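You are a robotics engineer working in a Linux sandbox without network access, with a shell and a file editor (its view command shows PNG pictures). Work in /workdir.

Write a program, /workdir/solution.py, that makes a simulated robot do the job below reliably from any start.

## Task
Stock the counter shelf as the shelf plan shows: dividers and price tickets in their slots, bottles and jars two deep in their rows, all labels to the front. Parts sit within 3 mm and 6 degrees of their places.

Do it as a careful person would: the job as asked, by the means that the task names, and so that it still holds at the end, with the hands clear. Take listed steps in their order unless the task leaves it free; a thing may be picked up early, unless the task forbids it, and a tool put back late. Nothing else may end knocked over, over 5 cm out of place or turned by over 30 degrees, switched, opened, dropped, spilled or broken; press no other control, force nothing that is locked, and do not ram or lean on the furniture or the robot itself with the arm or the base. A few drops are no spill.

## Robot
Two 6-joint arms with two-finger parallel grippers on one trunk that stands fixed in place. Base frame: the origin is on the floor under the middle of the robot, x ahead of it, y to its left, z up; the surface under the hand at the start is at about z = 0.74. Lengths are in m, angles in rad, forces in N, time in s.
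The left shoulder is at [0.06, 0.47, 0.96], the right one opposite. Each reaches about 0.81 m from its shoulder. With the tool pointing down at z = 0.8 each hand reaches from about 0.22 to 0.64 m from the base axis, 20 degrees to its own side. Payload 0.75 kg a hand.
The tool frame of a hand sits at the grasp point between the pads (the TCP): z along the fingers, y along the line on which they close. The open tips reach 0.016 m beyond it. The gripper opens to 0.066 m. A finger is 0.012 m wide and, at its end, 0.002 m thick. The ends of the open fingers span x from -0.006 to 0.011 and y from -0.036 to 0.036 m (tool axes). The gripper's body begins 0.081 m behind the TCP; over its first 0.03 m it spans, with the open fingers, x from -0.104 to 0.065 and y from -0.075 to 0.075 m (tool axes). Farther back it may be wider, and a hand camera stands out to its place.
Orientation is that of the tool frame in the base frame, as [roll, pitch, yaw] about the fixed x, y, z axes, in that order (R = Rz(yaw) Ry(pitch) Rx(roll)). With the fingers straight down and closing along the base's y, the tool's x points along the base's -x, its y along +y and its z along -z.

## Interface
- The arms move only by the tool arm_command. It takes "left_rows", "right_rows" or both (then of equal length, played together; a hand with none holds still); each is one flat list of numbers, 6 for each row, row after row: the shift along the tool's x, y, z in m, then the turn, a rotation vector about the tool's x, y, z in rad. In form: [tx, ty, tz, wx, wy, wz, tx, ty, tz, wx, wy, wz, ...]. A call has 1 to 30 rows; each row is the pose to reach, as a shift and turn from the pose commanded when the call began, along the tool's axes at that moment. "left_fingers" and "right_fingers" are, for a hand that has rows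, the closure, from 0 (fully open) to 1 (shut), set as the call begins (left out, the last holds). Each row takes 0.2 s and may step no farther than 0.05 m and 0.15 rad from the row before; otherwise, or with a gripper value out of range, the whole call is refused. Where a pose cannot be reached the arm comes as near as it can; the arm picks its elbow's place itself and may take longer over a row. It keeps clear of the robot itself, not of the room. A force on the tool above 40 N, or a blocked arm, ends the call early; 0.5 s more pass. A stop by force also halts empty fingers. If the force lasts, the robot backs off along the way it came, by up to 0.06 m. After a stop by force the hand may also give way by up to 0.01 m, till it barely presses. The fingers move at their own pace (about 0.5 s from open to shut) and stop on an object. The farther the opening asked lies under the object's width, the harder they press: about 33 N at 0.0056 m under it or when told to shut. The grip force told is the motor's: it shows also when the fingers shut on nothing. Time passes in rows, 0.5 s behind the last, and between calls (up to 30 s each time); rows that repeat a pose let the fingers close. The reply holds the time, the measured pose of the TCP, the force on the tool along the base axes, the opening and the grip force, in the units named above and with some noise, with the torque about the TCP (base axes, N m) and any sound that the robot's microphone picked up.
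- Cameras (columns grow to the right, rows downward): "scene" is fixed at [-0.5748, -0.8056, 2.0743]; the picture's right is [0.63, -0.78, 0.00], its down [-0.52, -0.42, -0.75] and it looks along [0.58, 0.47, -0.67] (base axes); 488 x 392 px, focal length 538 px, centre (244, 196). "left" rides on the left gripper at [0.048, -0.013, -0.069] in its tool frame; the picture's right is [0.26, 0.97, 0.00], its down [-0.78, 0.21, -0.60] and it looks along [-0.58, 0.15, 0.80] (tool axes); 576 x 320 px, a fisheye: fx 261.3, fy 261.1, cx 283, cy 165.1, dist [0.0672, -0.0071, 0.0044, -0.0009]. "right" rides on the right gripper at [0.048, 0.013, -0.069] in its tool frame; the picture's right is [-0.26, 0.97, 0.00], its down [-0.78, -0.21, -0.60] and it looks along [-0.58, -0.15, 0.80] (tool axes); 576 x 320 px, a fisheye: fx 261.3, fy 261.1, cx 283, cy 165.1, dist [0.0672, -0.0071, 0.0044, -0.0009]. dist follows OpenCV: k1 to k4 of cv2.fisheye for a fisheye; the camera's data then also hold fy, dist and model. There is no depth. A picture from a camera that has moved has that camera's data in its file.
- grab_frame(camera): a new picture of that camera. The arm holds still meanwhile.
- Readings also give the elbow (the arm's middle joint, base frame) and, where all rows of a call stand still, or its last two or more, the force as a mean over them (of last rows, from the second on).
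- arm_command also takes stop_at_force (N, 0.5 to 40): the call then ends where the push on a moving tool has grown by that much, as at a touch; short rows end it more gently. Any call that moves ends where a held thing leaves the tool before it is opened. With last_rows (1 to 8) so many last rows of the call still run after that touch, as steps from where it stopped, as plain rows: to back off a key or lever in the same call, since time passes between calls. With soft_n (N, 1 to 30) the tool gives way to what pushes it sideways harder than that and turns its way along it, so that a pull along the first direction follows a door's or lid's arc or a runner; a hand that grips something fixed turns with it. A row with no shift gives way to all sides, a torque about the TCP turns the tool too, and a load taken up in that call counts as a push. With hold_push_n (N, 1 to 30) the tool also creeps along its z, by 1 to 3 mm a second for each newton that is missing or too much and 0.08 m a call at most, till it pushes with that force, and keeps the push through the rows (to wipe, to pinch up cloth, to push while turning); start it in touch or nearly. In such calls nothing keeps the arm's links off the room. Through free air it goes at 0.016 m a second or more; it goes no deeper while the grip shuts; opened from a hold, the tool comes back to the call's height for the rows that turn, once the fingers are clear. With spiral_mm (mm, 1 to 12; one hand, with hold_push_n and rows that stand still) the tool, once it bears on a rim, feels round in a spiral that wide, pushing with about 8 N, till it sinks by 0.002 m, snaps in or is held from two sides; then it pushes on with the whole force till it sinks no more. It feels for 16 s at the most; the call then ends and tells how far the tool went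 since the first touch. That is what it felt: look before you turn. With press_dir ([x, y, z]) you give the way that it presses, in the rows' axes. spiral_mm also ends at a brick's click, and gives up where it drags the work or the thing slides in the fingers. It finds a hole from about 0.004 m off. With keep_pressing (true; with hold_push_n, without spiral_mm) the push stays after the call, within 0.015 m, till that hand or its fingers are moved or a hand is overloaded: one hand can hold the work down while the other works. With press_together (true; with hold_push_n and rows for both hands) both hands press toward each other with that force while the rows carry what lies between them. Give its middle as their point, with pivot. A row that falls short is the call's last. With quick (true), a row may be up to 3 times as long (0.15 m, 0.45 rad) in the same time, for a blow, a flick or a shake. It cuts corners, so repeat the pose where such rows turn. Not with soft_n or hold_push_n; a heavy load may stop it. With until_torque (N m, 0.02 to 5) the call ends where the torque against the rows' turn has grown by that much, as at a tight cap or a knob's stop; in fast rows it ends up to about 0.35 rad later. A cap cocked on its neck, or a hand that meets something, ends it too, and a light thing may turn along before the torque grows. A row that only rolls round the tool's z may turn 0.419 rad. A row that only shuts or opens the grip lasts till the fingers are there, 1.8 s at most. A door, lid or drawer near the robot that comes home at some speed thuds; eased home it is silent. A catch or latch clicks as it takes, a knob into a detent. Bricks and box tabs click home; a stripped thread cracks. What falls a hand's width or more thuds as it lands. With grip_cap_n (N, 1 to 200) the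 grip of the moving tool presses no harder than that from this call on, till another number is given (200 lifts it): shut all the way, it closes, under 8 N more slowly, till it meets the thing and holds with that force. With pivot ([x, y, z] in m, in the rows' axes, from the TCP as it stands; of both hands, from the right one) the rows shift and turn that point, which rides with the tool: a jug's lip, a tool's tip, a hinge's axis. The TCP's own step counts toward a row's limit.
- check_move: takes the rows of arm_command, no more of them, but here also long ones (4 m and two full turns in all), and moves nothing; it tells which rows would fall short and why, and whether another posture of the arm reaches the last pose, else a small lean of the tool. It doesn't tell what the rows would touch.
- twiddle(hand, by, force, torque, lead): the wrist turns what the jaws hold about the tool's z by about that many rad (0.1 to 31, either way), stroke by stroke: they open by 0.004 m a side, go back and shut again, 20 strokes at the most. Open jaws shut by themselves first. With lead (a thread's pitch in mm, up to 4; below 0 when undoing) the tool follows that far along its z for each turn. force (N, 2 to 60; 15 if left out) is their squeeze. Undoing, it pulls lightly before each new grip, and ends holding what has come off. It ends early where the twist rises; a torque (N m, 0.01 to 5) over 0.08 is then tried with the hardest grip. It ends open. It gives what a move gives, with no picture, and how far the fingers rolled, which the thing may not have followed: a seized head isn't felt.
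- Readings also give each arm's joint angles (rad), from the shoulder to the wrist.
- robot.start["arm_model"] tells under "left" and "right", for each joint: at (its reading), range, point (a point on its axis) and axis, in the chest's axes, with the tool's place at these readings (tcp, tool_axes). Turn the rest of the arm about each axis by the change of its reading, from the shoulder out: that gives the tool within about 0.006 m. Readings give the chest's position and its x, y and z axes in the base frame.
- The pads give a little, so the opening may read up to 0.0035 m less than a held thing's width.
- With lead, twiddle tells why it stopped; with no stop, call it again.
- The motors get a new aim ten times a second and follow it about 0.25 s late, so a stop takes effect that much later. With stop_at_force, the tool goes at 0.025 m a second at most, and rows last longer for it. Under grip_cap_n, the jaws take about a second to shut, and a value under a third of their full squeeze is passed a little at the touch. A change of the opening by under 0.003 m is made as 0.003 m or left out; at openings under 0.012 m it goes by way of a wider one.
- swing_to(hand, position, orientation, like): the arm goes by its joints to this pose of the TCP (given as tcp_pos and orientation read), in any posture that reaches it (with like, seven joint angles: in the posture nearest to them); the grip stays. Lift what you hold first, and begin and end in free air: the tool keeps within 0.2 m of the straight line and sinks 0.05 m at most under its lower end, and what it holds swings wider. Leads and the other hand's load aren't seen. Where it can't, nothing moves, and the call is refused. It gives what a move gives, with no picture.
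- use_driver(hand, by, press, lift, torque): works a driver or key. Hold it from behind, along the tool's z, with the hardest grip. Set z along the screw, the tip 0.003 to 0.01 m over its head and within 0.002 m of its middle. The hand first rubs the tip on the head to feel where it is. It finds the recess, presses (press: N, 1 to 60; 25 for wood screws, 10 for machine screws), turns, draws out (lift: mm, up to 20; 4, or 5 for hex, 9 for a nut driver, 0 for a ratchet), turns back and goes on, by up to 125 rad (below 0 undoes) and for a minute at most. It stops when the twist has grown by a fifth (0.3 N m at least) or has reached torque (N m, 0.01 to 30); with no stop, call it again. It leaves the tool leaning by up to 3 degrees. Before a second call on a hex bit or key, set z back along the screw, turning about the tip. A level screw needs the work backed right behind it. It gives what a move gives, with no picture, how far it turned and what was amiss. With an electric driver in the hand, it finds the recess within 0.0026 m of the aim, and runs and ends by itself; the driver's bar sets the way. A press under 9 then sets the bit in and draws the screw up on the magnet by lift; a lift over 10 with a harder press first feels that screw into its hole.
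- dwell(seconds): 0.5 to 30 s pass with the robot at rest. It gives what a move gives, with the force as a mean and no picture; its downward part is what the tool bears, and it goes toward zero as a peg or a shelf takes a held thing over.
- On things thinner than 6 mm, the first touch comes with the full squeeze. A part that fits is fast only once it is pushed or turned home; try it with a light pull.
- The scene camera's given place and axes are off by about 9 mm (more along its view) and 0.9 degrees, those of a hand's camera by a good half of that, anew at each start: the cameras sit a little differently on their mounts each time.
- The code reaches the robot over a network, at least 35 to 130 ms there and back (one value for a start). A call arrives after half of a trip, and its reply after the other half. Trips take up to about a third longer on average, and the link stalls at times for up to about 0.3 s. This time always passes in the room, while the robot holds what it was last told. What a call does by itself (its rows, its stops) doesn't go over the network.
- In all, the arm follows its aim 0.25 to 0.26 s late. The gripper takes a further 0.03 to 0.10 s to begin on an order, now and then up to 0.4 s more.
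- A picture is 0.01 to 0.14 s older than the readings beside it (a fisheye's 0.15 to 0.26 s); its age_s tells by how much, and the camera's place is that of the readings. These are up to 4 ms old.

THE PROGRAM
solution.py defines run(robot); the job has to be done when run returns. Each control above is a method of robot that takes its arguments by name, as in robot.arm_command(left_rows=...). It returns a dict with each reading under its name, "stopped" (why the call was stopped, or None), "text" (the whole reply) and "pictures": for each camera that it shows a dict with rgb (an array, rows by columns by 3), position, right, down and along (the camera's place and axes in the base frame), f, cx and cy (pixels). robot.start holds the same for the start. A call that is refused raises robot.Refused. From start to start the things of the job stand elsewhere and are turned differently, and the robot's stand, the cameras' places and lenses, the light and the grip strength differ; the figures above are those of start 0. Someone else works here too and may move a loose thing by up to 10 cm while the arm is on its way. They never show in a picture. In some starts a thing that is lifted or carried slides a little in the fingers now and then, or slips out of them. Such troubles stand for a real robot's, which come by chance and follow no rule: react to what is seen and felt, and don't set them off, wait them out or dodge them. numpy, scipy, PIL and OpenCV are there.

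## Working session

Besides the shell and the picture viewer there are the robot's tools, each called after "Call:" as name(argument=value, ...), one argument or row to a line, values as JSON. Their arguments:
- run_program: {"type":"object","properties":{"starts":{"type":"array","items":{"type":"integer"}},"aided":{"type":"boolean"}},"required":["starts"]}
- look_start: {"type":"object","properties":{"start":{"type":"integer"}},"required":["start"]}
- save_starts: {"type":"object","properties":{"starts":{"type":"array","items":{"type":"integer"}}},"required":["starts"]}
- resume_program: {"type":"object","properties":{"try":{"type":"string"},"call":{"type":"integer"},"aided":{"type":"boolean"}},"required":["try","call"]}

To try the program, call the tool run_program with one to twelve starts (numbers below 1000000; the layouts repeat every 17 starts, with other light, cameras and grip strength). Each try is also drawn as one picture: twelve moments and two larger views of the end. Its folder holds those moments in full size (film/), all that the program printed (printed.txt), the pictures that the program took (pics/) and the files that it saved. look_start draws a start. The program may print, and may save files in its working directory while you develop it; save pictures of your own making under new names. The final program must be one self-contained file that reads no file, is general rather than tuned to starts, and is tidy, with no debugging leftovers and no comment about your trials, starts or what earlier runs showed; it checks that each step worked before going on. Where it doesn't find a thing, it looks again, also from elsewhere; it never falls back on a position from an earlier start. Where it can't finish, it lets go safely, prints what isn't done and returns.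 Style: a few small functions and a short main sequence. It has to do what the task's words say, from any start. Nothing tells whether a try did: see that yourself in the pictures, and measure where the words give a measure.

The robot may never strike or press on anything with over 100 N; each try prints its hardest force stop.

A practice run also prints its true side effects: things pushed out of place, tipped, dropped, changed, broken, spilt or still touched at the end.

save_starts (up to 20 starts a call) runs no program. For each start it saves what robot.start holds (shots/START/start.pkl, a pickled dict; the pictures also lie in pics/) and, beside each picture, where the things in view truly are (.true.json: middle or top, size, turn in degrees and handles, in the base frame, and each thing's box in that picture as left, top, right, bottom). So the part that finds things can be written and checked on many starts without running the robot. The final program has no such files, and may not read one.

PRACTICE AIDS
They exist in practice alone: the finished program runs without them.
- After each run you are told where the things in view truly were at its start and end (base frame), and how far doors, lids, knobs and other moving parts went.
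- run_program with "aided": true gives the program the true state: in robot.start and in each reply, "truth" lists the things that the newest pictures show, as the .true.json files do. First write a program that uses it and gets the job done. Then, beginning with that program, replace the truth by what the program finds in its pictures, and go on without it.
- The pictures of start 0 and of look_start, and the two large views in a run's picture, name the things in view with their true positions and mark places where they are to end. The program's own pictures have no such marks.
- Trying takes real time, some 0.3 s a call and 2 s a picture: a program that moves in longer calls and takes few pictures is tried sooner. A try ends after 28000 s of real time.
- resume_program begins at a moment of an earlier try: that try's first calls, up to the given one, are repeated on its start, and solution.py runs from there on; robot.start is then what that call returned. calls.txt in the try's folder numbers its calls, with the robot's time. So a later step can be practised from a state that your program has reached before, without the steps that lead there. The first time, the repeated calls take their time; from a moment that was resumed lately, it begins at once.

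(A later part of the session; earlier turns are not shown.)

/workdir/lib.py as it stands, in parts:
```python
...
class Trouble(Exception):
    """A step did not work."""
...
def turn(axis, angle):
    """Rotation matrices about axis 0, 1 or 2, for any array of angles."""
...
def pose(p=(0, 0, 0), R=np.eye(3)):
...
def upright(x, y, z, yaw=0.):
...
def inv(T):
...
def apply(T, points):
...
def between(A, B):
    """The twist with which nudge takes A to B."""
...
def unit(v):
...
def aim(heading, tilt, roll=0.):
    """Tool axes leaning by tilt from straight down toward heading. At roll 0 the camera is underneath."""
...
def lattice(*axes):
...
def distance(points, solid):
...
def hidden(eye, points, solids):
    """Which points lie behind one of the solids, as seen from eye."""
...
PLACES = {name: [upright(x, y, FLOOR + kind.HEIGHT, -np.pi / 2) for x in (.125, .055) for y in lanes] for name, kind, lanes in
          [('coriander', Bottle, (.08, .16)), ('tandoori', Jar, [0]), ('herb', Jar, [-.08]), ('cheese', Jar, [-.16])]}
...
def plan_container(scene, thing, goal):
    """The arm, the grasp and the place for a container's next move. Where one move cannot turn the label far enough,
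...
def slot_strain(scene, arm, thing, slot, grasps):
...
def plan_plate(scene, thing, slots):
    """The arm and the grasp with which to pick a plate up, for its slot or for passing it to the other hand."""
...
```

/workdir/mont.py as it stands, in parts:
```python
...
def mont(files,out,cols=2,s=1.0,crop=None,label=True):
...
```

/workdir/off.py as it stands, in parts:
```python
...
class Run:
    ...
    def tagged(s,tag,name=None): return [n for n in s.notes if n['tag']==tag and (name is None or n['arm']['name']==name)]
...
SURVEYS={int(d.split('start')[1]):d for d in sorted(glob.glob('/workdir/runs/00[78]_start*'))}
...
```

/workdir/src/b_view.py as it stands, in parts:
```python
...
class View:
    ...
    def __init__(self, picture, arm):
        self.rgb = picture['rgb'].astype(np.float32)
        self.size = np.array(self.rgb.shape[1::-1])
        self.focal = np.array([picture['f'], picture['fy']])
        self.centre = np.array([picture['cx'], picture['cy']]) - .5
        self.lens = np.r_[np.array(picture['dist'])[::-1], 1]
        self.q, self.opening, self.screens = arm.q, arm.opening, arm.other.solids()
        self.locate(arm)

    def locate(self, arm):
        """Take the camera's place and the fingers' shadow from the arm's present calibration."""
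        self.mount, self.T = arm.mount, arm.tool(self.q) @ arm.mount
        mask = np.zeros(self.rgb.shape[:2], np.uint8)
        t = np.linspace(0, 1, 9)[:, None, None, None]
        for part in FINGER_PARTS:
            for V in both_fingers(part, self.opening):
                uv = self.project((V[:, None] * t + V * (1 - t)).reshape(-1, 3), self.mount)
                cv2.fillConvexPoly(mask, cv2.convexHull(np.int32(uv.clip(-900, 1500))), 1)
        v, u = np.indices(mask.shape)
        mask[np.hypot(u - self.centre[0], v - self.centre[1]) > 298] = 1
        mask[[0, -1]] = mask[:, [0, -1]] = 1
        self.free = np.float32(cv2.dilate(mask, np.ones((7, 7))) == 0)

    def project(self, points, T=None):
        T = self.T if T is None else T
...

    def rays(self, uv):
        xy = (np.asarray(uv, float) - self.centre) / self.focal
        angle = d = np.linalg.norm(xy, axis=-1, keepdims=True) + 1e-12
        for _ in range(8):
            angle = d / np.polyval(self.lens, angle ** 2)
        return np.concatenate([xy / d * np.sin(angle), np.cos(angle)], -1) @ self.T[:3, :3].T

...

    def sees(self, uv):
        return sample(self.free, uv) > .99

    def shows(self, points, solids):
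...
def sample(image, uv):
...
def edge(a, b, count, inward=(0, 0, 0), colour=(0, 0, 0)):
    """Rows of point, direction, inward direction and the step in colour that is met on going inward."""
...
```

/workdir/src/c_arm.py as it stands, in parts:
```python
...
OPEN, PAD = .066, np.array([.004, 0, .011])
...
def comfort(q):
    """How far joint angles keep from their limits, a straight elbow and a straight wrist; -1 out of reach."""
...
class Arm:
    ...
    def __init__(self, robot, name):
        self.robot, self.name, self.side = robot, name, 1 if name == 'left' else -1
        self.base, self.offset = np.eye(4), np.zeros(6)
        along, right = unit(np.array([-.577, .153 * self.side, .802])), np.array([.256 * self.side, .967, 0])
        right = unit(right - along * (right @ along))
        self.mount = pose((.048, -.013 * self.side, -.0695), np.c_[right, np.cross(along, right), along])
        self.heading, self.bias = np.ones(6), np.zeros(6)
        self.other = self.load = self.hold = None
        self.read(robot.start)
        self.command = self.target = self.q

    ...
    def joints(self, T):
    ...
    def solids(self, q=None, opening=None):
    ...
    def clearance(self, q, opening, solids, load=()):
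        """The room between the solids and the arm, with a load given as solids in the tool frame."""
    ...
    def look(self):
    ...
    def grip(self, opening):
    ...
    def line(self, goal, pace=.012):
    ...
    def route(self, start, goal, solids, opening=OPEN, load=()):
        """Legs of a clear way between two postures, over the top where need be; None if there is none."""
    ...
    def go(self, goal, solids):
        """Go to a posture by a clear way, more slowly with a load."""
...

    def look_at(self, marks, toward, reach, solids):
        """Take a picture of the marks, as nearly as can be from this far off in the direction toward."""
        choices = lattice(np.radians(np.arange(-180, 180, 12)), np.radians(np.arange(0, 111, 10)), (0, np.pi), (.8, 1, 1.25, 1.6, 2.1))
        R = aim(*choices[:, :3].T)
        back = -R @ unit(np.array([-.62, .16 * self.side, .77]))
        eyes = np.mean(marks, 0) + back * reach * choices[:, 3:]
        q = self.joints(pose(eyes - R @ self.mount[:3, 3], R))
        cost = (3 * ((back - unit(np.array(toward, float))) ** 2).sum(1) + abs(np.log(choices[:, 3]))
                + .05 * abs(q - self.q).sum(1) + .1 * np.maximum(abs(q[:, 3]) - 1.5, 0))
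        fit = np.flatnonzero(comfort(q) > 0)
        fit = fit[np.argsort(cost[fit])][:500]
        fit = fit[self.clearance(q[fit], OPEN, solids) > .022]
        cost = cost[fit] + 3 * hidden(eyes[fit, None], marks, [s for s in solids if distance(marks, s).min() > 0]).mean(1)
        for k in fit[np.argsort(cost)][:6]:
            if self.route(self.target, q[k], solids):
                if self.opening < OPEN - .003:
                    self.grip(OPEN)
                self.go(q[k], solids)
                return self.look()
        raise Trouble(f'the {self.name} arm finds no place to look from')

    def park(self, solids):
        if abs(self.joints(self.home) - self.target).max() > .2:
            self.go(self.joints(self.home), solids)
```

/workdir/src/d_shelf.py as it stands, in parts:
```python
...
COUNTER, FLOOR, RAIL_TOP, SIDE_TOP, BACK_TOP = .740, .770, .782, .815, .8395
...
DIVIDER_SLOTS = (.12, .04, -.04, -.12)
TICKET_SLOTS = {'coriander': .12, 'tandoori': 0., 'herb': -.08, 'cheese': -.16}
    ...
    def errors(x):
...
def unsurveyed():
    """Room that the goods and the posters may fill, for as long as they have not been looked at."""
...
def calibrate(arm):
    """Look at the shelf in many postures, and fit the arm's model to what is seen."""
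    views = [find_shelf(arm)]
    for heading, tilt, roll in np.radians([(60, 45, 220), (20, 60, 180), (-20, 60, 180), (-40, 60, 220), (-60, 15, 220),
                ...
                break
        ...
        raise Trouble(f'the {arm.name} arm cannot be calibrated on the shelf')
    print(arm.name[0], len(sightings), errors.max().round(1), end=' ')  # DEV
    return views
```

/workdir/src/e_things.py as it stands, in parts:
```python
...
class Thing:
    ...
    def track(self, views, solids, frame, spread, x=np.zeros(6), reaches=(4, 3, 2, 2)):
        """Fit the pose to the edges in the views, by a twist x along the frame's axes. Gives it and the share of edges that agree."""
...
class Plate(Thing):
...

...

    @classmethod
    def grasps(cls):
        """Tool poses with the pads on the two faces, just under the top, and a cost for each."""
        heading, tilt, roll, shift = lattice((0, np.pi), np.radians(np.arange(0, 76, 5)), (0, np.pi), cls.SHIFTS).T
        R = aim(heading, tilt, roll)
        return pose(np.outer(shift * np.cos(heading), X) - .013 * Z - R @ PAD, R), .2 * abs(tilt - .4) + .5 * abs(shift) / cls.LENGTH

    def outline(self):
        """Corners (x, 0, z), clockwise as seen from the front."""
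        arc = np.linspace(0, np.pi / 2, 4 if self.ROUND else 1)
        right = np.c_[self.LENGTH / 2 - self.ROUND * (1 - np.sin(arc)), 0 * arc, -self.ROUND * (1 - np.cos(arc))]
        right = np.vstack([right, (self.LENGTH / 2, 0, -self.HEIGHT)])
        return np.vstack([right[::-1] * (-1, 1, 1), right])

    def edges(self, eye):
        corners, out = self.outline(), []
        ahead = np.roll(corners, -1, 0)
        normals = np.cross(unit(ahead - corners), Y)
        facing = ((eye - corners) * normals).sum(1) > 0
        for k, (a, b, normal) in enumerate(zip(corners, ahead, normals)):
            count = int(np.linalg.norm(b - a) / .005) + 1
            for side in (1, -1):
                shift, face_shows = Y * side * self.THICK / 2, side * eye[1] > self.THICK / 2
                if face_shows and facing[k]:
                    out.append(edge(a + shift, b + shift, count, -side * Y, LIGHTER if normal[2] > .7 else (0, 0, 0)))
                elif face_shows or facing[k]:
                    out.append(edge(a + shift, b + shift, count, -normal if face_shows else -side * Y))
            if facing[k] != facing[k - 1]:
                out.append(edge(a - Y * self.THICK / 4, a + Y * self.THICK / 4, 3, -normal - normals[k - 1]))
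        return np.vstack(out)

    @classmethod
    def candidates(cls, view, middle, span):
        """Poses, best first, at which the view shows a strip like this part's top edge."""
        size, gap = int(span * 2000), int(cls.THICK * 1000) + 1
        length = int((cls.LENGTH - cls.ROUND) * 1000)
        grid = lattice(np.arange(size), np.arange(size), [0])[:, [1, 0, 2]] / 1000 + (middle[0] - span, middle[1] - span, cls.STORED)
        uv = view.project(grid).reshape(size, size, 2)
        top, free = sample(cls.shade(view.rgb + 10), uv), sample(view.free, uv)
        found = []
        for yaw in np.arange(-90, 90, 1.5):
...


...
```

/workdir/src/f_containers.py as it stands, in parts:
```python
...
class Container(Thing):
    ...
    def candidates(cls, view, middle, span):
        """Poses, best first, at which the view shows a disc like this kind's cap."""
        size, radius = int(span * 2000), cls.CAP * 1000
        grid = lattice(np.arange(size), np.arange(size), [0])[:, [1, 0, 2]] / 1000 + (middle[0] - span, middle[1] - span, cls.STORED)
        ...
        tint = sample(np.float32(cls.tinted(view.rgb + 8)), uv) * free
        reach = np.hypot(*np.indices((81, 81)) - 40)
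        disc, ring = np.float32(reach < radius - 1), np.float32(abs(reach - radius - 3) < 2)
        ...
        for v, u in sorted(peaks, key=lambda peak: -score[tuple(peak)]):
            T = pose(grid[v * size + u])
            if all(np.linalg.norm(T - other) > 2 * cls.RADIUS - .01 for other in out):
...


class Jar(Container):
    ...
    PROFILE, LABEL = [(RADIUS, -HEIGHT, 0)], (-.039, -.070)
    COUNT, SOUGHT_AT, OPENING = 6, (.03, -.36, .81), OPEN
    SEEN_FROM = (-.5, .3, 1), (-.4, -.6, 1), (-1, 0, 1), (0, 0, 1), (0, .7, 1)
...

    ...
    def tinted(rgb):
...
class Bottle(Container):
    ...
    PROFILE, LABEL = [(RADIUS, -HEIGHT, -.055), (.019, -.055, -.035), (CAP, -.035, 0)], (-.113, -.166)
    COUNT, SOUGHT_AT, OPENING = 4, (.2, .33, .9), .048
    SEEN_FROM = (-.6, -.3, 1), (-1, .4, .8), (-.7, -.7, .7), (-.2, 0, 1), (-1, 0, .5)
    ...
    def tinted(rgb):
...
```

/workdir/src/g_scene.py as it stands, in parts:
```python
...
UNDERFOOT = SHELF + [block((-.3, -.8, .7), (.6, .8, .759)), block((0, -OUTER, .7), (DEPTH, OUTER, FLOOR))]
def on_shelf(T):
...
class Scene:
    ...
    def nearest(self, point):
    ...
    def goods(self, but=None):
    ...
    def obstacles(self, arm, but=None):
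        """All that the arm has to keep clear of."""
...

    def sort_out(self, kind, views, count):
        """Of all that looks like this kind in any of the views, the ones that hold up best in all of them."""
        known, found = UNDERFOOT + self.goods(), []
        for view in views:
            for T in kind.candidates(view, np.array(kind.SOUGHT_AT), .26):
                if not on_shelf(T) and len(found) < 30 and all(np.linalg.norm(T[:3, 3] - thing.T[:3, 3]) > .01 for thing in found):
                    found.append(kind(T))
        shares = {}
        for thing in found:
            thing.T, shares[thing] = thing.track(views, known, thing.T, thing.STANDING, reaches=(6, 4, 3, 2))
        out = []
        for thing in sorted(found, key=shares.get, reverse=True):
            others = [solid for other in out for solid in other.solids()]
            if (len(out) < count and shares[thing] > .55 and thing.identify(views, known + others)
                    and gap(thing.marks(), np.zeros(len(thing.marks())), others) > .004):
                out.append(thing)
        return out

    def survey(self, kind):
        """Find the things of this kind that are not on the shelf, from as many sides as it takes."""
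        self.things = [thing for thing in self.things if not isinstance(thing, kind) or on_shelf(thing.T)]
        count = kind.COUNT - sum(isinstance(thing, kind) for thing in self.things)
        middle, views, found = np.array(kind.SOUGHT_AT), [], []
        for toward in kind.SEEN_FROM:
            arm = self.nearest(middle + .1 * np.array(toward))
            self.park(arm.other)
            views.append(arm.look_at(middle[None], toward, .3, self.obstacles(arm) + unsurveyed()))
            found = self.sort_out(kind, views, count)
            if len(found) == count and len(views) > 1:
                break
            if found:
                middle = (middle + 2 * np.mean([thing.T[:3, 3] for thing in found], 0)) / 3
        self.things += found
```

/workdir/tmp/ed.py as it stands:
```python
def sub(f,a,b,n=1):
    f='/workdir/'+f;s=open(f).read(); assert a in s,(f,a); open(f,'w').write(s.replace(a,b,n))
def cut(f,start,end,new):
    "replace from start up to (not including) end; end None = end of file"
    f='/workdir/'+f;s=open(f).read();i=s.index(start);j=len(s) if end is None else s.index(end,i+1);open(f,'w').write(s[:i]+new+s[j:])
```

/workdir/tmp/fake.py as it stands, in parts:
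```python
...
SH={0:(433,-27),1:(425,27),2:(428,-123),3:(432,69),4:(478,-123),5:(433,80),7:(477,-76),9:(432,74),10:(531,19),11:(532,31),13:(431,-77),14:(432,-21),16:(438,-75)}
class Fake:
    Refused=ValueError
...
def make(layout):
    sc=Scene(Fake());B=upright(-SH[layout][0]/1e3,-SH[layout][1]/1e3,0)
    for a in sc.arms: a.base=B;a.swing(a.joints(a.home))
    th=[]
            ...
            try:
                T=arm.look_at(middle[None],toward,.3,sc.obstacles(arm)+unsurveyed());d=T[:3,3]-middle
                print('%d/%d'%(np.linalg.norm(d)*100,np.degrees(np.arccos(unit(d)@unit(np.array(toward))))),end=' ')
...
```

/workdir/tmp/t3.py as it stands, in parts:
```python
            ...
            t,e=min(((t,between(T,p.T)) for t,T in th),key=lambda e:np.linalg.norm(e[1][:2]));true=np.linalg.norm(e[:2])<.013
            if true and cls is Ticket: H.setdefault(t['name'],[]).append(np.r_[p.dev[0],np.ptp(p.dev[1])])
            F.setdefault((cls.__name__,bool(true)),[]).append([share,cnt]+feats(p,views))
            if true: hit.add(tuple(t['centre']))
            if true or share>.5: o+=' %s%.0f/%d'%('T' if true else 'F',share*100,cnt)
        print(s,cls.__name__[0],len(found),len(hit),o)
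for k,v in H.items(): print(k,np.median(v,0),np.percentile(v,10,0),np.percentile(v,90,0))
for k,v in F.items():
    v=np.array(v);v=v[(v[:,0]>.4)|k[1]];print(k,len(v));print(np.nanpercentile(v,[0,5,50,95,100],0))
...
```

View /workdir/tmp/a.png

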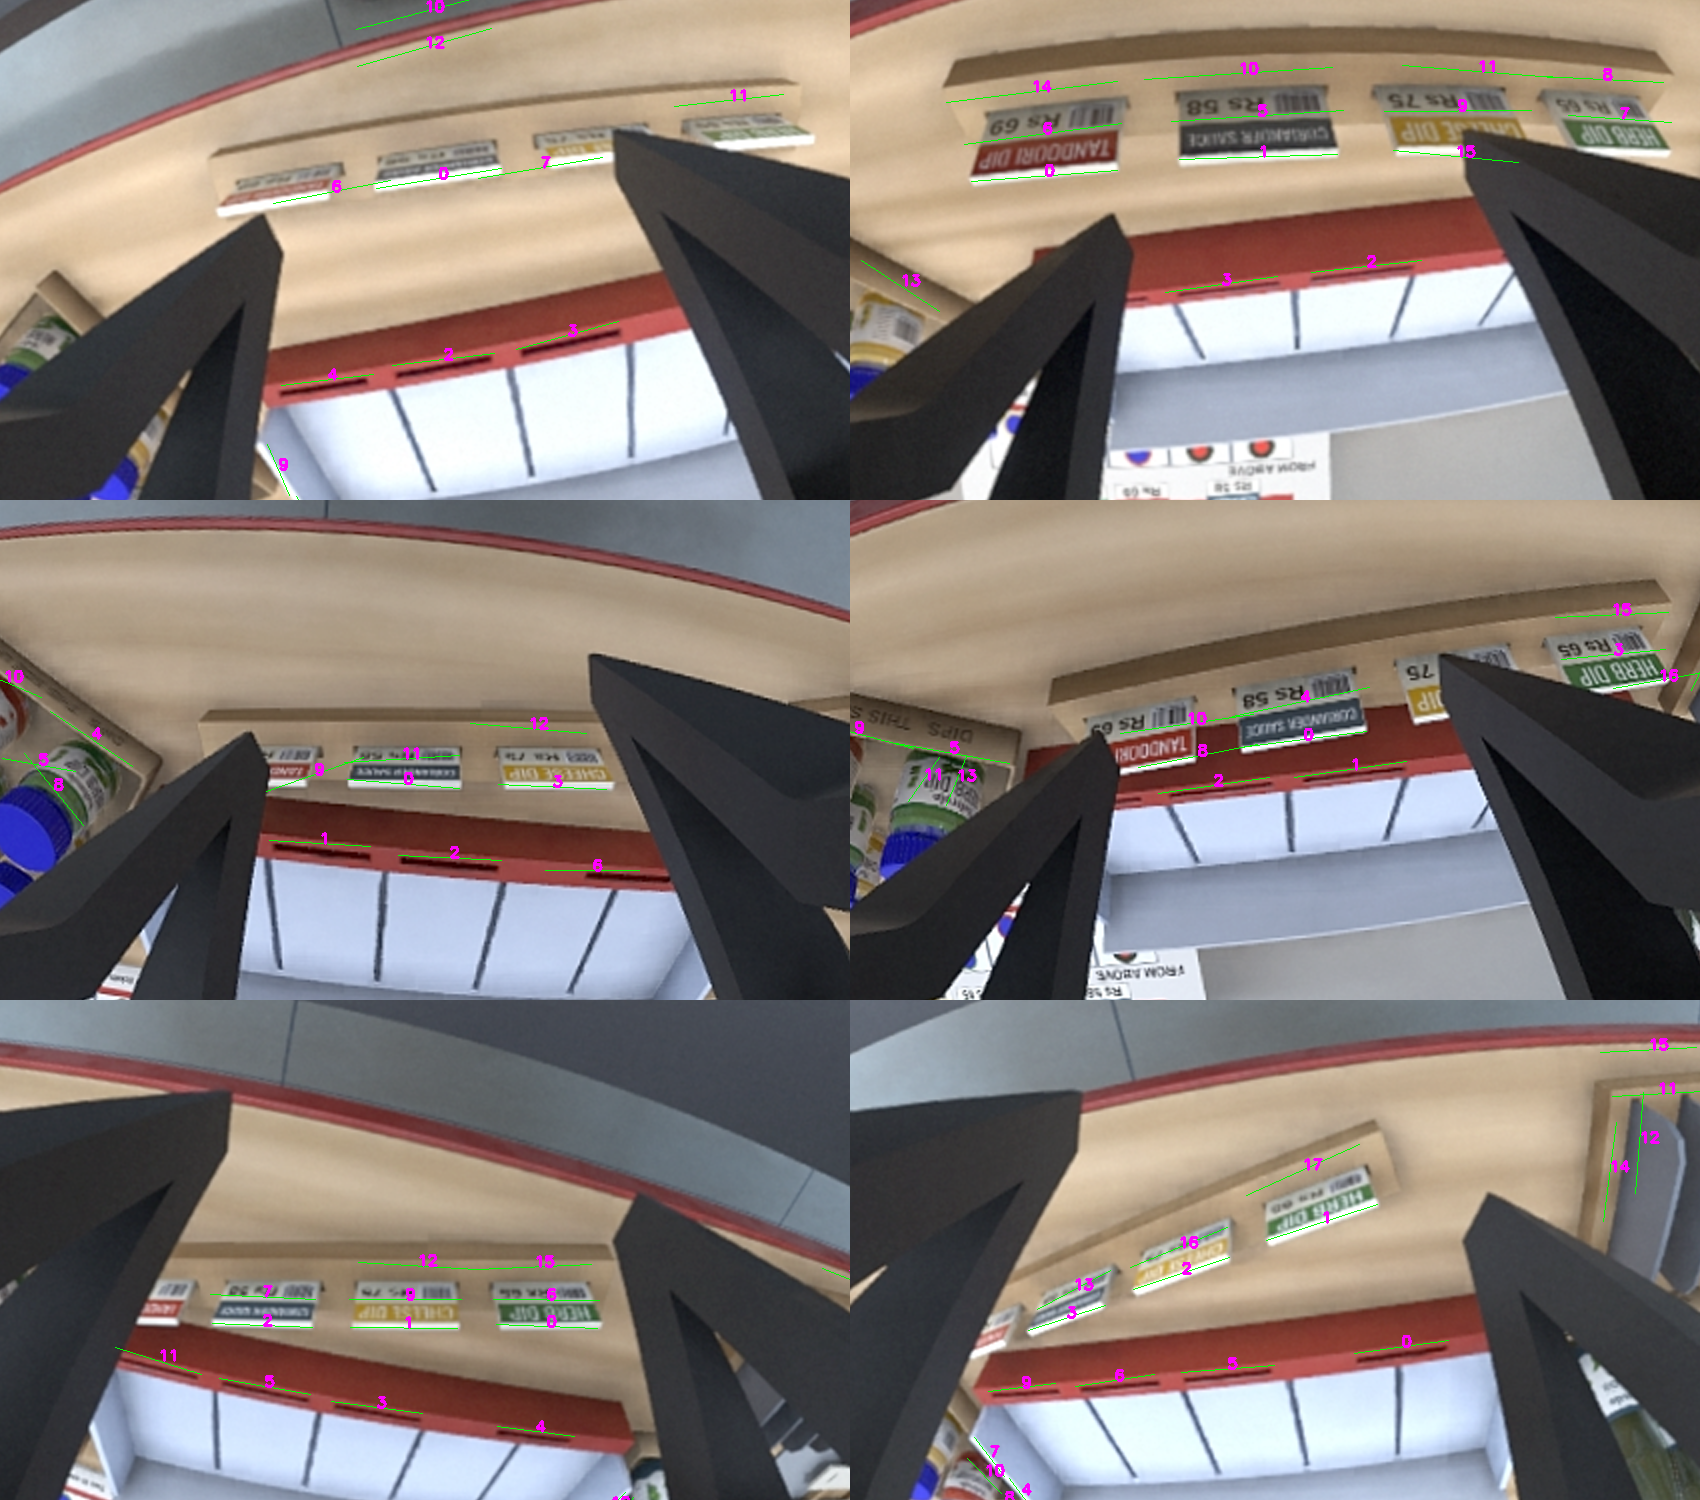

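```bash
cd /workdir && export OMP_NUM_THREADS=1 OPENBLAS_NUM_THREADS=1; python3 - <<'E'
import sys;sys.path.insert(0,'tmp')
from ed import *
f='src/e_things.py'
cut(f,'''    @classmethod
    def candidates(cls, view, middle, span):
        """Poses, best first, at which the view shows a strip''',None,'''    @classmethod
    def candidates(cls, view, middle, span):
        """Poses, best first, at which the view shows a pale strip like this part's top edge."""
        size, gap, length = int(span * 2000), int(cls.THICK * 1000) + 1, int((cls.LENGTH - cls.ROUND) * 1000)
        red, _, blue, free = cv2.split(view.from_above(middle, span, cls.STORED))
        layers = cv2.merge([np.log(blue + 10) - .6 * np.log(red + 10), np.float32(blue > .8 * red), free])
        found = []
        for yaw in np.arange(-90, 90, 1.5):
            M = cv2.getRotationMatrix2D((size / 2, size / 2), yaw, 1)
            shade, pale, free = cv2.split(cv2.blur(cv2.warpAffine(layers, M, (size, size)), (5, 3)))
            ridge = np.minimum(shade - np.roll(shade, gap, 0), shade - np.roll(shade, -gap, 0)).clip(-.05, .15) / .15
            ridge *= pale * cv2.erode(free, np.ones((2 * gap + 1, 1)))
            beyond = cv2.blur(ridge, (14, 1)).clip(0)
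            score = cv2.blur(ridge, (length, 1)) - .3 * (np.roll(beyond, length // 2 + 14, 1) + np.roll(beyond, -length // 2 - 14, 1))
            for v, u in np.argwhere((score > .4) & (score == cv2.dilate(score, np.ones((15, 31))))):
                xy = cv2.invertAffineTransform(M) @ (u, v, 1) / 1000 + middle[:2] - span
                found.append((score[v, u], upright(*xy, cls.STORED, np.radians(yaw))))
        out = []
        for _, T in sorted(found, key=lambda f: -f[0]):
            if all((abs(between(other, T)[:2]) > (.8 * cls.LENGTH, .012)).any() for other in out):
                out.append(T)
        return out

    def colours(self, views, solids, depths):
        """Logarithms of the colours that show on the top edge (depth 0) or on the faces, against each view's brightness."""
        out = [np.zeros((1, 3))]
        for view in views:
            eye = apply(inv(self.T), view.T[:3, 3])
            points = apply(self.T, lattice(np.linspace(-.44, .44, 25) * self.LENGTH, [any(depths) * np.sign(eye[1]) * self.THICK / 2], -np.array(depths)))
            if abs(eye[1]) > .2 * eye[2] or not any(depths):
                out.append(np.log(sample(view.rgb, view.project(points[view.shows(points, solids)])) + 10) - np.log(view.brightness))
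        return np.vstack(out)


class Divider(Plate):
    LENGTH, THICK, HEIGHT, ROUND, STORED = .124, .004, .064, .014, .810
    COUNT, SOUGHT_AT, OPENING, SUNK, DIP, SHIFTS = 4, (-.05, .32, .79), .024, .014, .010, (0, -.015, -.03, -.042)
    SEEN_FROM = (-.3, -.3, 1), (-.6, .4, 1), (0, -.6, 1), (-1, 0, 1), (0, .3, 1)

    def identify(self, views, solids):
        top, face = (np.median(self.colours(views, solids, depths), 0) for depths in ([0], (.007, .012, .02)))
        return top[2] > top[0] - .05 and (top - face).mean() > .2 and face.mean() < -.35 and face[2] > face[0] - .4


class Ticket(Plate):
    LENGTH, THICK, HEIGHT, ROUND, STORED = .060, .005, .048, 0, .796
    COUNT, SOUGHT_AT, OPENING, SUNK, DIP, SHIFTS = 4, (-.1, 0, .78), .018, .012, .007, (.01, 0, -.01, -.02)
    SEEN_FROM = (-1, -.2, 1), (-1, .2, 1), (-.7, -.5, 1), (-.7, .5, 1), (-1, 0, .7)
    # The logarithms of red to green and of green to blue in each header, against the white top edge.
    HEADERS = {'coriander': (-.07, -.08), 'tandoori': (.7, .12), 'herb': (-.25, .3), 'cheese': (.15, .5)}

    def edges(self, eye):
        header = edge((-.027, -.0025, -.017), (.027, -.0025, -.017), 10, -Z, (0, .3, .7))
        return np.vstack([super().edges(eye)] + [header] * int(eye[1] < -.4 * eye[2]))

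    def identify(self, views, solids):
        self.T = self.T @ upright(0, 0, 0, np.pi * (self.T[0, 1] < 0))
        top, header = np.median(self.colours(views, solids, [0]), 0), self.colours(views, solids, (.005, .009, .013))
        header = np.median(header[header.min(1) <= np.median(header.min(1))], 0) - top
        self.name = min(self.HEADERS, key=lambda name: np.linalg.norm(np.diff(header) + self.HEADERS[name]))
        self.dev = header, top  # DEV
        return top.mean() > .1 and top[2] > top[0] - .22 and header.min() < -.6
''')
sub('src/b_view.py','''    def sees(self, uv):''','''    def from_above(self, middle, span, z):
        """The level z round a point as a map with a pixel to the millimetre: red, green, blue, and whether it shows."""
        steps = np.arange(int(span * 2000)) / 1000 - span
        grid = lattice(steps + middle[1], steps + middle[0], [z])[:, [1, 0, 2]]
        return sample(np.dstack([self.rgb, self.free]), self.project(grid)).reshape(len(steps), -1, 4)

    def sees(self, uv):''')
cut('src/b_view.py','    def rays(self, uv):','    def from_above','')
sub('src/b_view.py','''        self.free = np.float32(cv2.dilate(mask, np.ones((7, 7))) == 0)
''','''        self.free = np.float32(cv2.dilate(mask, np.ones((7, 7))) == 0)
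        self.brightness = np.percentile(self.rgb[self.free > 0].mean(1), 60)
''')
sub('src/b_view.py',"        self.size = np.array(self.rgb.shape[1::-1])\n","")
cut('src/f_containers.py',"        size, radius = int(span * 2000), cls.CAP * 1000","        reach = np.hypot","""        image, radius = view.from_above(middle, span, cls.STORED), cls.CAP * 1000
        free = image[..., 3].copy()
        tint = cls.tinted(image[..., :3] + 8) * free
""")
sub('src/f_containers.py',"T = pose(grid[v * size + u])","T = upright(*middle[:2] - span + (u / 1000, v / 1000), cls.STORED)")
sub('tmp/t3.py',"np.r_[p.dev[0],np.ptp(p.dev[1])]","np.r_[-np.diff(p.dev[0]),p.dev[0].min(),share]")
sub('tmp/t3.py',"if true or share>.5: o+=' %s%.0f/%d'%('T' if true else 'F',share*100,cnt)","if true or (ok and share>.35): o+=' %s%s%.0f/%d'%(('T' if cls is Divider or p.name in t['name'] else 'W') if true else 'F','' if ok else '!',share*100,cnt)")
cut('tmp/t3.py',"for k,v in F.items()",None,"pickle.dump(H,open('/workdir/tmp/pf.pkl','wb'))\n")
E
grep -n "rays\|on_level\|\.size\b" src/*.py off.py; python3 build.py; python3 tmp/t3.py 2>&1 | cut -c1-170
```

```text
src/a_geometry.py:138:    if points.size:
17 D 9 4  T76/174 T!83/153 T!70/171 T60/157
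17 T 16 3  T84/100 T84/116 W!39/100 W!33/126 T73/113 T!33/121 F56/116
18 D 10 4  T!79/145 T!78/145 T79/145 T76/107
18 T 14 4  T79/116 T84/106 T80/100 T86/63
19 D 8 4  T!79/143 T!72/141 T94/124 T83/107 F48/133
19 T 7 2  T88/58 T95/44 F59/63 F59/63
20 D 9 4  T71/172 T!74/176 T!59/176 T75/175 F38/56
20 T 4 2  T86/63 T100/43
21 D 8 4  T!76/139 T73/131 T!41/108 T86/78
21 T 10 4  T84/116 T86/111 T87/109 T83/63
22 D 8 4  T!75/160 T!65/156 T70/169 T69/153
22 T 8 2  T83/106 F62/104 T81/109 T!39/106
24 D 9 4  T72/158 T86/153 T!81/149 T!79/100
24 T 16 2  T91/116 T82/77 F62/99
26 D 8 4  T!58/142 T71/157 T75/180 T68/180 F36/63
26 T 11 4  T85/126 T92/77 W!47/76 W!43/62 T79/70 F53/116
27 D 7 4  T84/161 T!83/127 T!71/139 T78/168
27 T 10 3  T88/121 T79/124 T65/50
28 D 11 4  T!76/176 T!78/173 T84/175 T63/105
28 T 7 2  T93/58 T88/50 F54/59
30 D 9 4  T!69/154 T!83/155 T81/160 T79/130
30 T 13 4  T82/116 T92/106 F53/116 T79/63 T77/93
31 D 7 4  T85/176 T64/176 T81/178 T!63/169 F38/65
31 T 15 3  T84/116 T77/75 F57/121 T75/84 T!43/116
33 D 13 4  T86/139 T!83/141 T66/146 T59/103
33 T 12 3  T91/121 F65/118 F58/96 W!36/116 T81/95 T71/58
10 D 8 3  T!79/177 T79/178 T78/170
10 T 11 3  T84/121 T68/101 T78/114 F63/117
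12 D 8 3  T79/177 T73/176 T75/176
12 T 10 4  T83/83 T81/121 T71/126 W!37/120 T71/108
15 D 13 4  T67/177 T77/174 T78/178 F46/107 T78/151 F44/170 F47/108
15 T 8 3  T83/126 T88/121 T89/121
2 D 8 4  T65/175 T84/175 T75/175 T74/129
2 T 9 4  T80/91 T88/121 F60/121 T68/63 T84/100
6 D 11 4  T61/179 T!77/177 T75/175 T72/175 F46/54 F41/87
6 T 8 3  T82/173 T80/179 T79/131
8 D 8 4  T70/159 T78/168 T82/168 T74/168
8 T 8 3  T74/91 T79/121 T79/121 F50/60
cheese price ticket [ 0.18  0.44 -1.04  0.81] [ 0.11  0.25 -1.32  0.6 ] [ 0.2   0.54 -0.59  0.9 ]
coriander price ticket [-0.03 -0.05 -1.21  0.84] [-0.07 -0.08 -1.43  0.46] [ 0.01  0.05 -0.35  0.91]
tandoori price ticket [ 0.49  0.09 -1.29  0.77] [ 0.02  0.05 -1.4   0.36] [ 0.61  0.12 -0.19  0.83]
herb price ticket [-0.16  0.2  -1.02  0.8 ] [-0.2   0.16 -1.25  0.71] [-0.1   0.24 -0.91  0.86]
```

```bash
cd /workdir && export OMP_NUM_THREADS=1 OPENBLAS_NUM_THREADS=1; cat > tmp/s4.py <<'E'
import sys;sys.path.insert(0,'/workdir')
from off import *
ims=[]
for s in 22,20,31:
    r=Run(SURVEYS[s]);v=[r.view(n) for t in('tickets','tickets2') for n in r.tagged(t) if n['arm']['name']=='right'][0]
    m=np.array(Ticket.SOUGHT_AT);im=v.from_above(m,.26,Ticket.STORED);red,_,blue,free=cv2.split(im)
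    sh=np.log(blue+10)-.6*np.log(red+10)
    a=np.ascontiguousarray(im[...,2::-1]*(.5+.5*free[...,None])).astype(np.uint8);b=cv2.cvtColor(np.uint8(((sh-1.2)*200).clip(0,255)),cv2.COLOR_GRAY2BGR)
    for T in Ticket.candidates(v,m,.26):
        uv=np.int32((apply(T,[(-.03,0,0),(.03,0,0)])[:,:2]-m[:2]+.26)*1000);cv2.line(a,tuple(uv[0].tolist()),tuple(uv[1].tolist()),(0,255,0),1)
    ims+=[cv2.resize(x[40:480,180:400],None,fx=1.4,fy=1.4) for x in(a,b)]
mont(ims,'/workdir/tmp/a.png',6)
E
rm -f tmp/a.png; python3 tmp/s4.py
```

```text
(no output)
```

View /workdir/tmp/a.png

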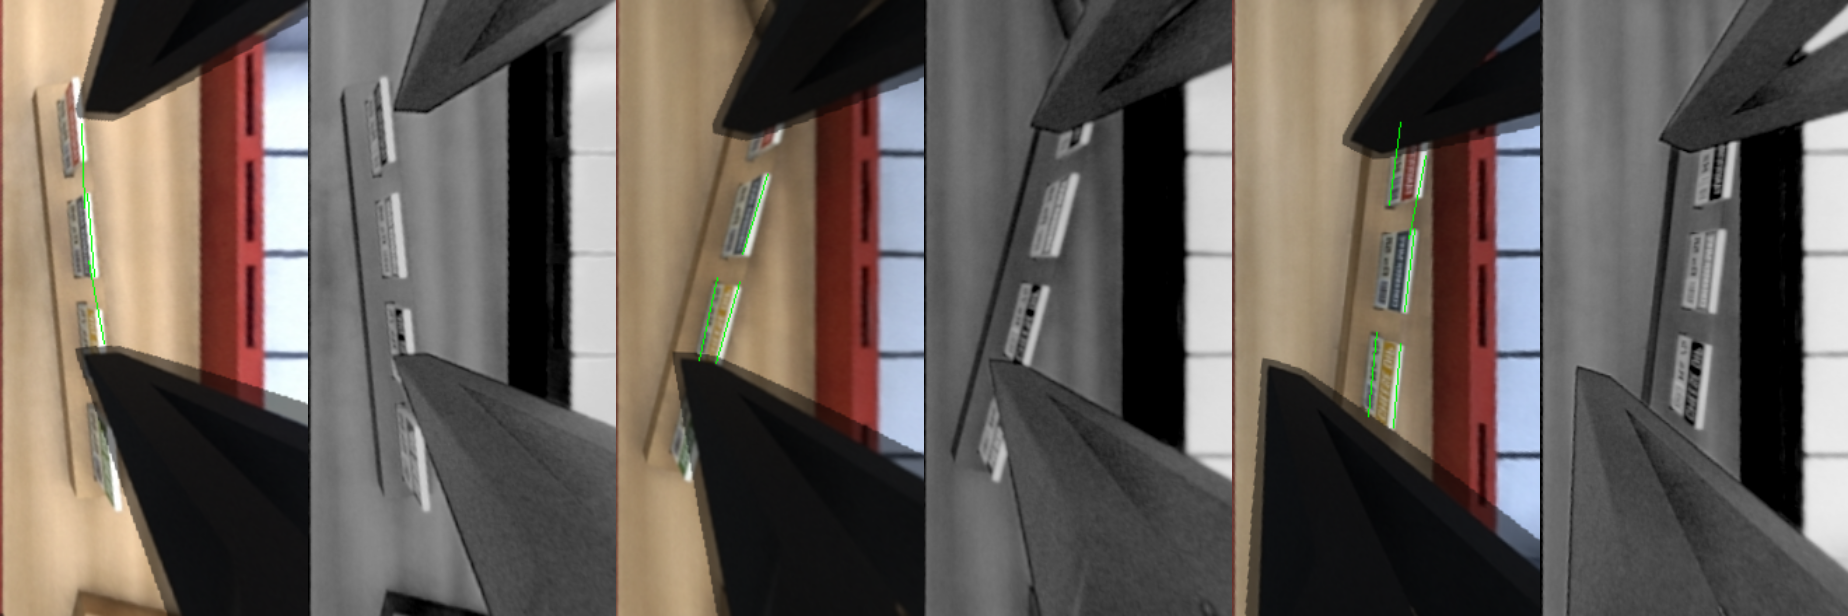

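```bash
cd /workdir && export OMP_NUM_THREADS=1 OPENBLAS_NUM_THREADS=1; python3 - <<'E'
import sys;sys.path.insert(0,'tmp')
from ed import *
f='src/c_arm.py'
cut(f,'    def look_at(self','    def park(','''    def look_at(self, marks, toward, reach, solids):
        """Take a picture that shows the marks past the fingers, as nearly as can be from this far off in the direction toward."""
        choices = lattice(np.radians(np.arange(-180, 180, 12)), np.radians(np.arange(0, 111, 10)), np.radians([0, 90, 180, 270]),
                          (-.3, -.08, .15), (.8, 1, 1.25, 1.6, 2.1))
        R = aim(*choices[:, :3].T)
        camera = R @ self.mount[:3, :3]
        back = -camera @ turn(0, -choices[:, 3])[:, :, 2:]
        eyes = np.mean(marks, 0) + back[..., 0] * reach * choices[:, 4:]
        q = self.joints(pose(eyes - R @ self.mount[:3, 3], R))
        cost = (3 * ((back[..., 0] - unit(np.array(toward, float))) ** 2).sum(1) + abs(np.log(choices[:, 4])) + .3 * abs(choices[:, 3] + .08)
                + .05 * abs(q - self.q).sum(1) + .1 * np.maximum(abs(q[:, 3]) - 1.5, 0))
        fit = np.flatnonzero(comfort(q) > 0)
        fit = fit[np.argsort(cost[fit])][:2000]
        fit = fit[self.clearance(q[fit], OPEN, solids) > .022]
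        shown = self.open_view.sees(self.open_view.project((marks - eyes[fit, None]) @ camera[fit], np.eye(4)))
        shown &= ~hidden(eyes[fit, None], marks, [solid for solid in solids if distance(marks, solid).min() > 0])
        for k in fit[np.argsort(cost[fit] - 3 * shown.mean(1))][:12]:
            if self.route(self.target, q[k], solids):
                if self.opening < OPEN - .003:
                    self.grip(OPEN)
                self.go(q[k], solids)
                return self.look()
        raise Trouble(f'the {self.name} arm finds no place to look from')

''')
sub(f,"self.other = self.load = self.hold = None","self.other = self.load = self.hold = self.open_view = None")
sub('src/d_shelf.py',"""    print(arm.name[0], len(sightings), errors.max().round(1), end=' ')  # DEV
    return views
""","""    arm.open_view = views[-1]
""")
sub('src/e_things.py',"> .2 * eye[2] or","> .1 * eye[2] or")
sub('src/e_things.py',"{'coriander': (-.07, -.08), 'tandoori': (.7, .12), 'herb': (-.25, .3), 'cheese': (.15, .5)}","{'coriander': (-.04, -.05), 'tandoori': (.55, .1), 'herb': (-.17, .21), 'cheese': (.18, .46)}")
sub('src/e_things.py',"(-1, -.2, 1), (-1, .2, 1), (-.7, -.5, 1), (-.7, .5, 1), (-1, 0, .7)","(-.8, -.1, 1), (-1, .1, .6), (-.4, 0, 1), (-.8, -.6, 1), (-.8, .6, 1)")
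sub('src/e_things.py',"(-.3, -.3, 1), (-.6, .4, 1), (0, -.6, 1), (-1, 0, 1), (0, .3, 1)","(-.3, -.4, 1), (-.6, .5, 1), (-.8, -.6, 1), (0, 0, 1), (-1, 0, 1)")
cut('src/g_scene.py','    def sort_out(',None,'''    def sort_out(self, kind, views, count):
        """Of all that looks like this kind in any of the views, the ones that hold up best in all of them."""
        found, out = {}, []
        for view in views:
            for T in kind.candidates(view, np.array(kind.SOUGHT_AT), .28)[:12]:
                thing, known = kind(T), UNDERFOOT + self.goods()
                if view.shows(T[None, :3, 3], known)[0] and all(np.linalg.norm((T - other.T)[:3, 3]) > .006 for other in found):
                    thing.T, found[thing] = thing.track(views, known, T, kind.STANDING, reaches=(6, 4, 3, 2))
        for thing in sorted(found, key=found.get, reverse=True):
            known, marks = self.goods() + [solid for other in out for solid in other.solids()], thing.marks()
            if (len(out) < count and found[thing] > .5 and gap(marks, np.zeros(len(marks)), known) > .002 and thing.identify(views, UNDERFOOT + known)
                    and sum(type(other) is kind and other.name == thing.name for other in self.things + out) < kind.ALIKE):
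                out.append(thing)
        return out

    def survey(self, kind):
        """Find the things of this kind that are not yet stocked, from as many sides as it takes."""
        self.things = [thing for thing in self.things if not isinstance(thing, kind) or on_shelf(thing.T)]
        count = kind.COUNT - sum(isinstance(thing, kind) for thing in self.things)
        middle, views, found = np.array(kind.SOUGHT_AT), [], []
        for toward in kind.SEEN_FROM:
            arm = self.nearest(middle + .1 * np.array(toward))
            self.park(arm.other)
            marks = middle + lattice(np.linspace(-1, 1, 5), np.linspace(-1, 1, 7), [0]) * kind.SPREAD
            views.append(arm.look_at(marks, toward, .28, self.obstacles(arm) + unsurveyed()))
            found = self.sort_out(kind, views, count)
            if len(found) == count and len(views) > 2:
                break
            if found:
                middle = (middle + 2 * np.mean([thing.T[:3, 3] for thing in found], 0)) / 3
        self.things += found
''')
sub('src/e_things.py',"COUNT, SOUGHT_AT, OPENING, SUNK, DIP, SHIFTS = 4, (-.05, .32, .79), .024, .014, .010, (0, -.015, -.03, -.042)","COUNT, ALIKE, SOUGHT_AT, SPREAD = 4, 4, (-.05, .32, .8), (.08, .08, 0)\n    GRIPPED, OPENING, SUNK, DIP, SHIFTS = .003, .024, .014, .010, (0, -.015, -.03, -.042)")
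sub('src/e_things.py',"COUNT, SOUGHT_AT, OPENING, SUNK, DIP, SHIFTS = 4, (-.1, 0, .78), .018, .012, .007, (.01, 0, -.01, -.02)","COUNT, ALIKE, SOUGHT_AT, SPREAD = 4, 1, (-.09, 0, .79), (.04, .18, 0)\n    GRIPPED, OPENING, SUNK, DIP, SHIFTS = .004, .018, .012, .007, (.01, 0, -.01, -.02)")
sub('src/f_containers.py',"COUNT, SOUGHT_AT, OPENING = 6, (.03, -.36, .81), OPEN","COUNT, ALIKE, SOUGHT_AT, SPREAD = 6, 6, (.03, -.36, .82), (.12, .08, 0)\n    GRIPPED, OPENING = .051, OPEN")
sub('src/f_containers.py',"COUNT, SOUGHT_AT, OPENING = 4, (.2, .33, .9), .048","COUNT, ALIKE, SOUGHT_AT, SPREAD = 4, 4, (.2, .31, .92), (.09, .08, 0)\n    GRIPPED, OPENING = .028, .048")
sub('tmp/fake.py',"a.base=B;","a.base=B;a.open_view=OV[a.name];")
sub('tmp/fake.py',"class Fake:","SH.update({6:(426,21),8:(473,-29),12:(485,-21),15:(430,74)});SH=dict(sorted(SH.items()))\n_r=Run('011_start2');OV={h:_r.view(_r.tagged('look',h)[-1]) for h in('left','right')}\nclass Fake:")
sub('tmp/fake.py',"arm.look_at(middle[None],toward,.3,","arm.look_at(middle+lattice(np.linspace(-1,1,5),np.linspace(-1,1,7),[0])*kind.SPREAD,toward,.28,")
E
python3 build.py; python3 tmp/fake.py | head -8 | cut -c1-200
cat > tmp/pl1.py <<'E'
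from fake import *
def desc(arm,g,T):
    R=(T@g)[:3,:3];return '%s t%.0f h%.0f %s'%(arm.name[0],np.degrees(np.arccos(-R[2,2])),np.degrees(np.arctan2(R[1,2],R[0,2])),'B' if R[2,0]>0 else 'A')
for L in ([int(a) for a in sys.argv[1:]] or SH):
    sc,th=make(L);sc.things=th;t=time.time();print('L',L,end=': ')
    D=sorted([x for x in th if isinstance(x,Divider)],key=lambda d:d.T[1,3])
    todo=[(d,[upright(.0898,y,FLOOR+d.HEIGHT-d.SUNK,a) for a in(0,np.pi)]) for d,y in zip(D,DIVIDER_SLOTS[::-1])]
    todo+=[(k,[upright(.0098,TICKET_SLOTS[k.name],RAIL_TOP+k.HEIGHT-k.SUNK,-np.pi/2)]) for k in th if isinstance(k,Ticket)]
    for d,slots in todo:
        try:
            arm,g=plan_plate(sc,d,slots);s=min(slot_strain(sc,arm,d,x,g[None])[0] for x in slots)
            print(desc(arm,g,d.T),'%.0f'%(apply(g,PAD)[0]*1e3),'H' if s>1 else '',end='| ')
        except Trouble as e: print('X',end='| ')
        d.T=slots[0]
    print('%.0fs'%(time.time()-t));print('    ',end='')
    for kind in Bottle,Jar:
        used={}
        for c in sorted([x for x in th if isinstance(x,kind)],key=lambda c:c.T[0,3]):
            goal=PLACES[c.name][used.get(c.name,0)];used[c.name]=used.get(c.name,0)+1
            for k in range(6):
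                try: arm,g,T=plan_container(sc,c,goal)
                except Trouble as e: print('X',end='');c.T=goal;break
                print(desc(arm,g,c.T),end='');c.T=T
                if np.abs(T-goal).max()<1e-3: break
                print('>',end='')
            print('|',end=' ')
    print('%.0fs'%(time.time()-t))
E
cd tmp; time python3 pl1.py 0 10 2
```

```text
T [-73 -19] 27/1 27/0 27/8 27/5 27/5 D [ -9 312] 27/9 28/2 27/4 27/7 27/8 B [213 301] 28/3 28/6 28/5 28/5 28/1 J [  20 -332] 28/8 28/4 28/3 28/7 28/8 0 369 15.2s
T [-131  -11] 27/0 28/0 27/3 27/5 27/5 D [-66 298] 27/9 27/2 27/4 27/7 27/8 B [199 333] 28/3 28/6 28/5 28/13 28/6 J [  16 -350] 28/8 28/4 28/3 28/7 28/8 1 366 15.9s
T [-70 -48] 27/1 27/0 27/8 27/5 27/1 D [-72 337] 27/9 27/2 27/4 27/7 27/8 B [239 244] 27/6 28/4 28/8 28/10 28/1 J [  70 -377] 28/7 28/4 28/3 28/7 28/3 2 362 15.2s
T [-92 -21] 27/0 27/0 27/3 27/5 27/5 D [-15 332] 27/9 27/2 27/4 27/7 27/8 B [166 344] 28/2 28/6 28/1 28/2 28/1 J [  41 -347] 28/7 28/2 28/3 28/7 28/14 3 328 15.7s
T [-126  -29] 27/1 27/0 27/8 27/5 27/1 D [-84 318] 27/9 27/2 27/4 27/7 27/8 B [117 309] 28/3 28/6 28/5 28/5 28/1 J [  89 -353] 28/7 28/4 28/3 28/7 28/3 4 360 16.2s
T [-114  -16] 27/0 27/0 27/3 27/8 27/5 D [-60 337] 27/6 27/2 27/4 27/7 27/8 B [163 310] 28/2 28/6 28/1 28/2 28/1 J [  44 -389] 28/7 27/2 28/3 28/7 28/8 5 308 15.8s
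T [-84 -54] 27/7 27/0 27/8 27/5 27/5 D [-60 296] 27/6 27/3 27/4 27/7 27/8 B [158 309] 28/3 28/6 28/11 28/5 28/1 J [  86 -370] 28/7 28/4 28/3 28/7 28/14 6 374 15.8s
T [-56  10] 27/1 27/0 27/8 27/5 27/1 D [-61 306] 27/9 27/2 27/4 27/7 27/8 B [234 335] 28/6 28/4 28/5 28/10 27/1 J [  41 -343] 28/8 28/4 28/3 28/7 28/3 7 365 15.5s
L 0: l t20 h13 B -15 H| l t20 h13 B -30 H| l t30 h-167 A 30 | l t25 h-167 B 0 | r t15 h82 B 0 | r t0 h-98 A 0 | l t10 h-98 B -20 | r t5 h82 B 0 | 1s
    l t40 h-94 A| l t40 h1 A| l t40 h1 A| l t40 h-59 A| r t40 h39 A| r t40 h-36 A| r t40 h-16 A| r t30 h49 A| r t40 h49 A| r t40 h38 A| 3s
L 10: l t20 h-16 A 0 H| l t15 h-16 A 0 H| l t30 h164 B 42 | l t30 h164 B 0 | l t25 h-87 B -10 H| r t40 h93 A 10 | l t5 h-87 B -20 | l t40 h-87 A 0 | 1s
    l t50 h-28 A| l t40 h2 A| l t70 h2 B| l t80 h-28 A| r t70 h58 A| r t50 h-12 B| r t40 h43 A| r t40 h48 A| r t40 h43 A| r t50 h52 A| 3s
L 2: l t20 h-6 B -30 H| l t20 h-6 B 0 H| l t20 h-6 B 0 H| l t40 h174 B 15 | r t0 h-90 A 0 | r t0 h-90 A 0 | r t5 h90 B 20 | r t0 h-90 A 0 | 2s
    l t50 h3 A| l t50 h-52 A| l t50 h-62 A| l t60 h-42 B| r t40 h-44 A| r t20 h66 A| r t30 h66 A| r t40 h21 A| r t40 h70 A| r t40 h71 A| 4s
real	0m10.266s
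user	0m10.167s
sys	0m0.084s
```

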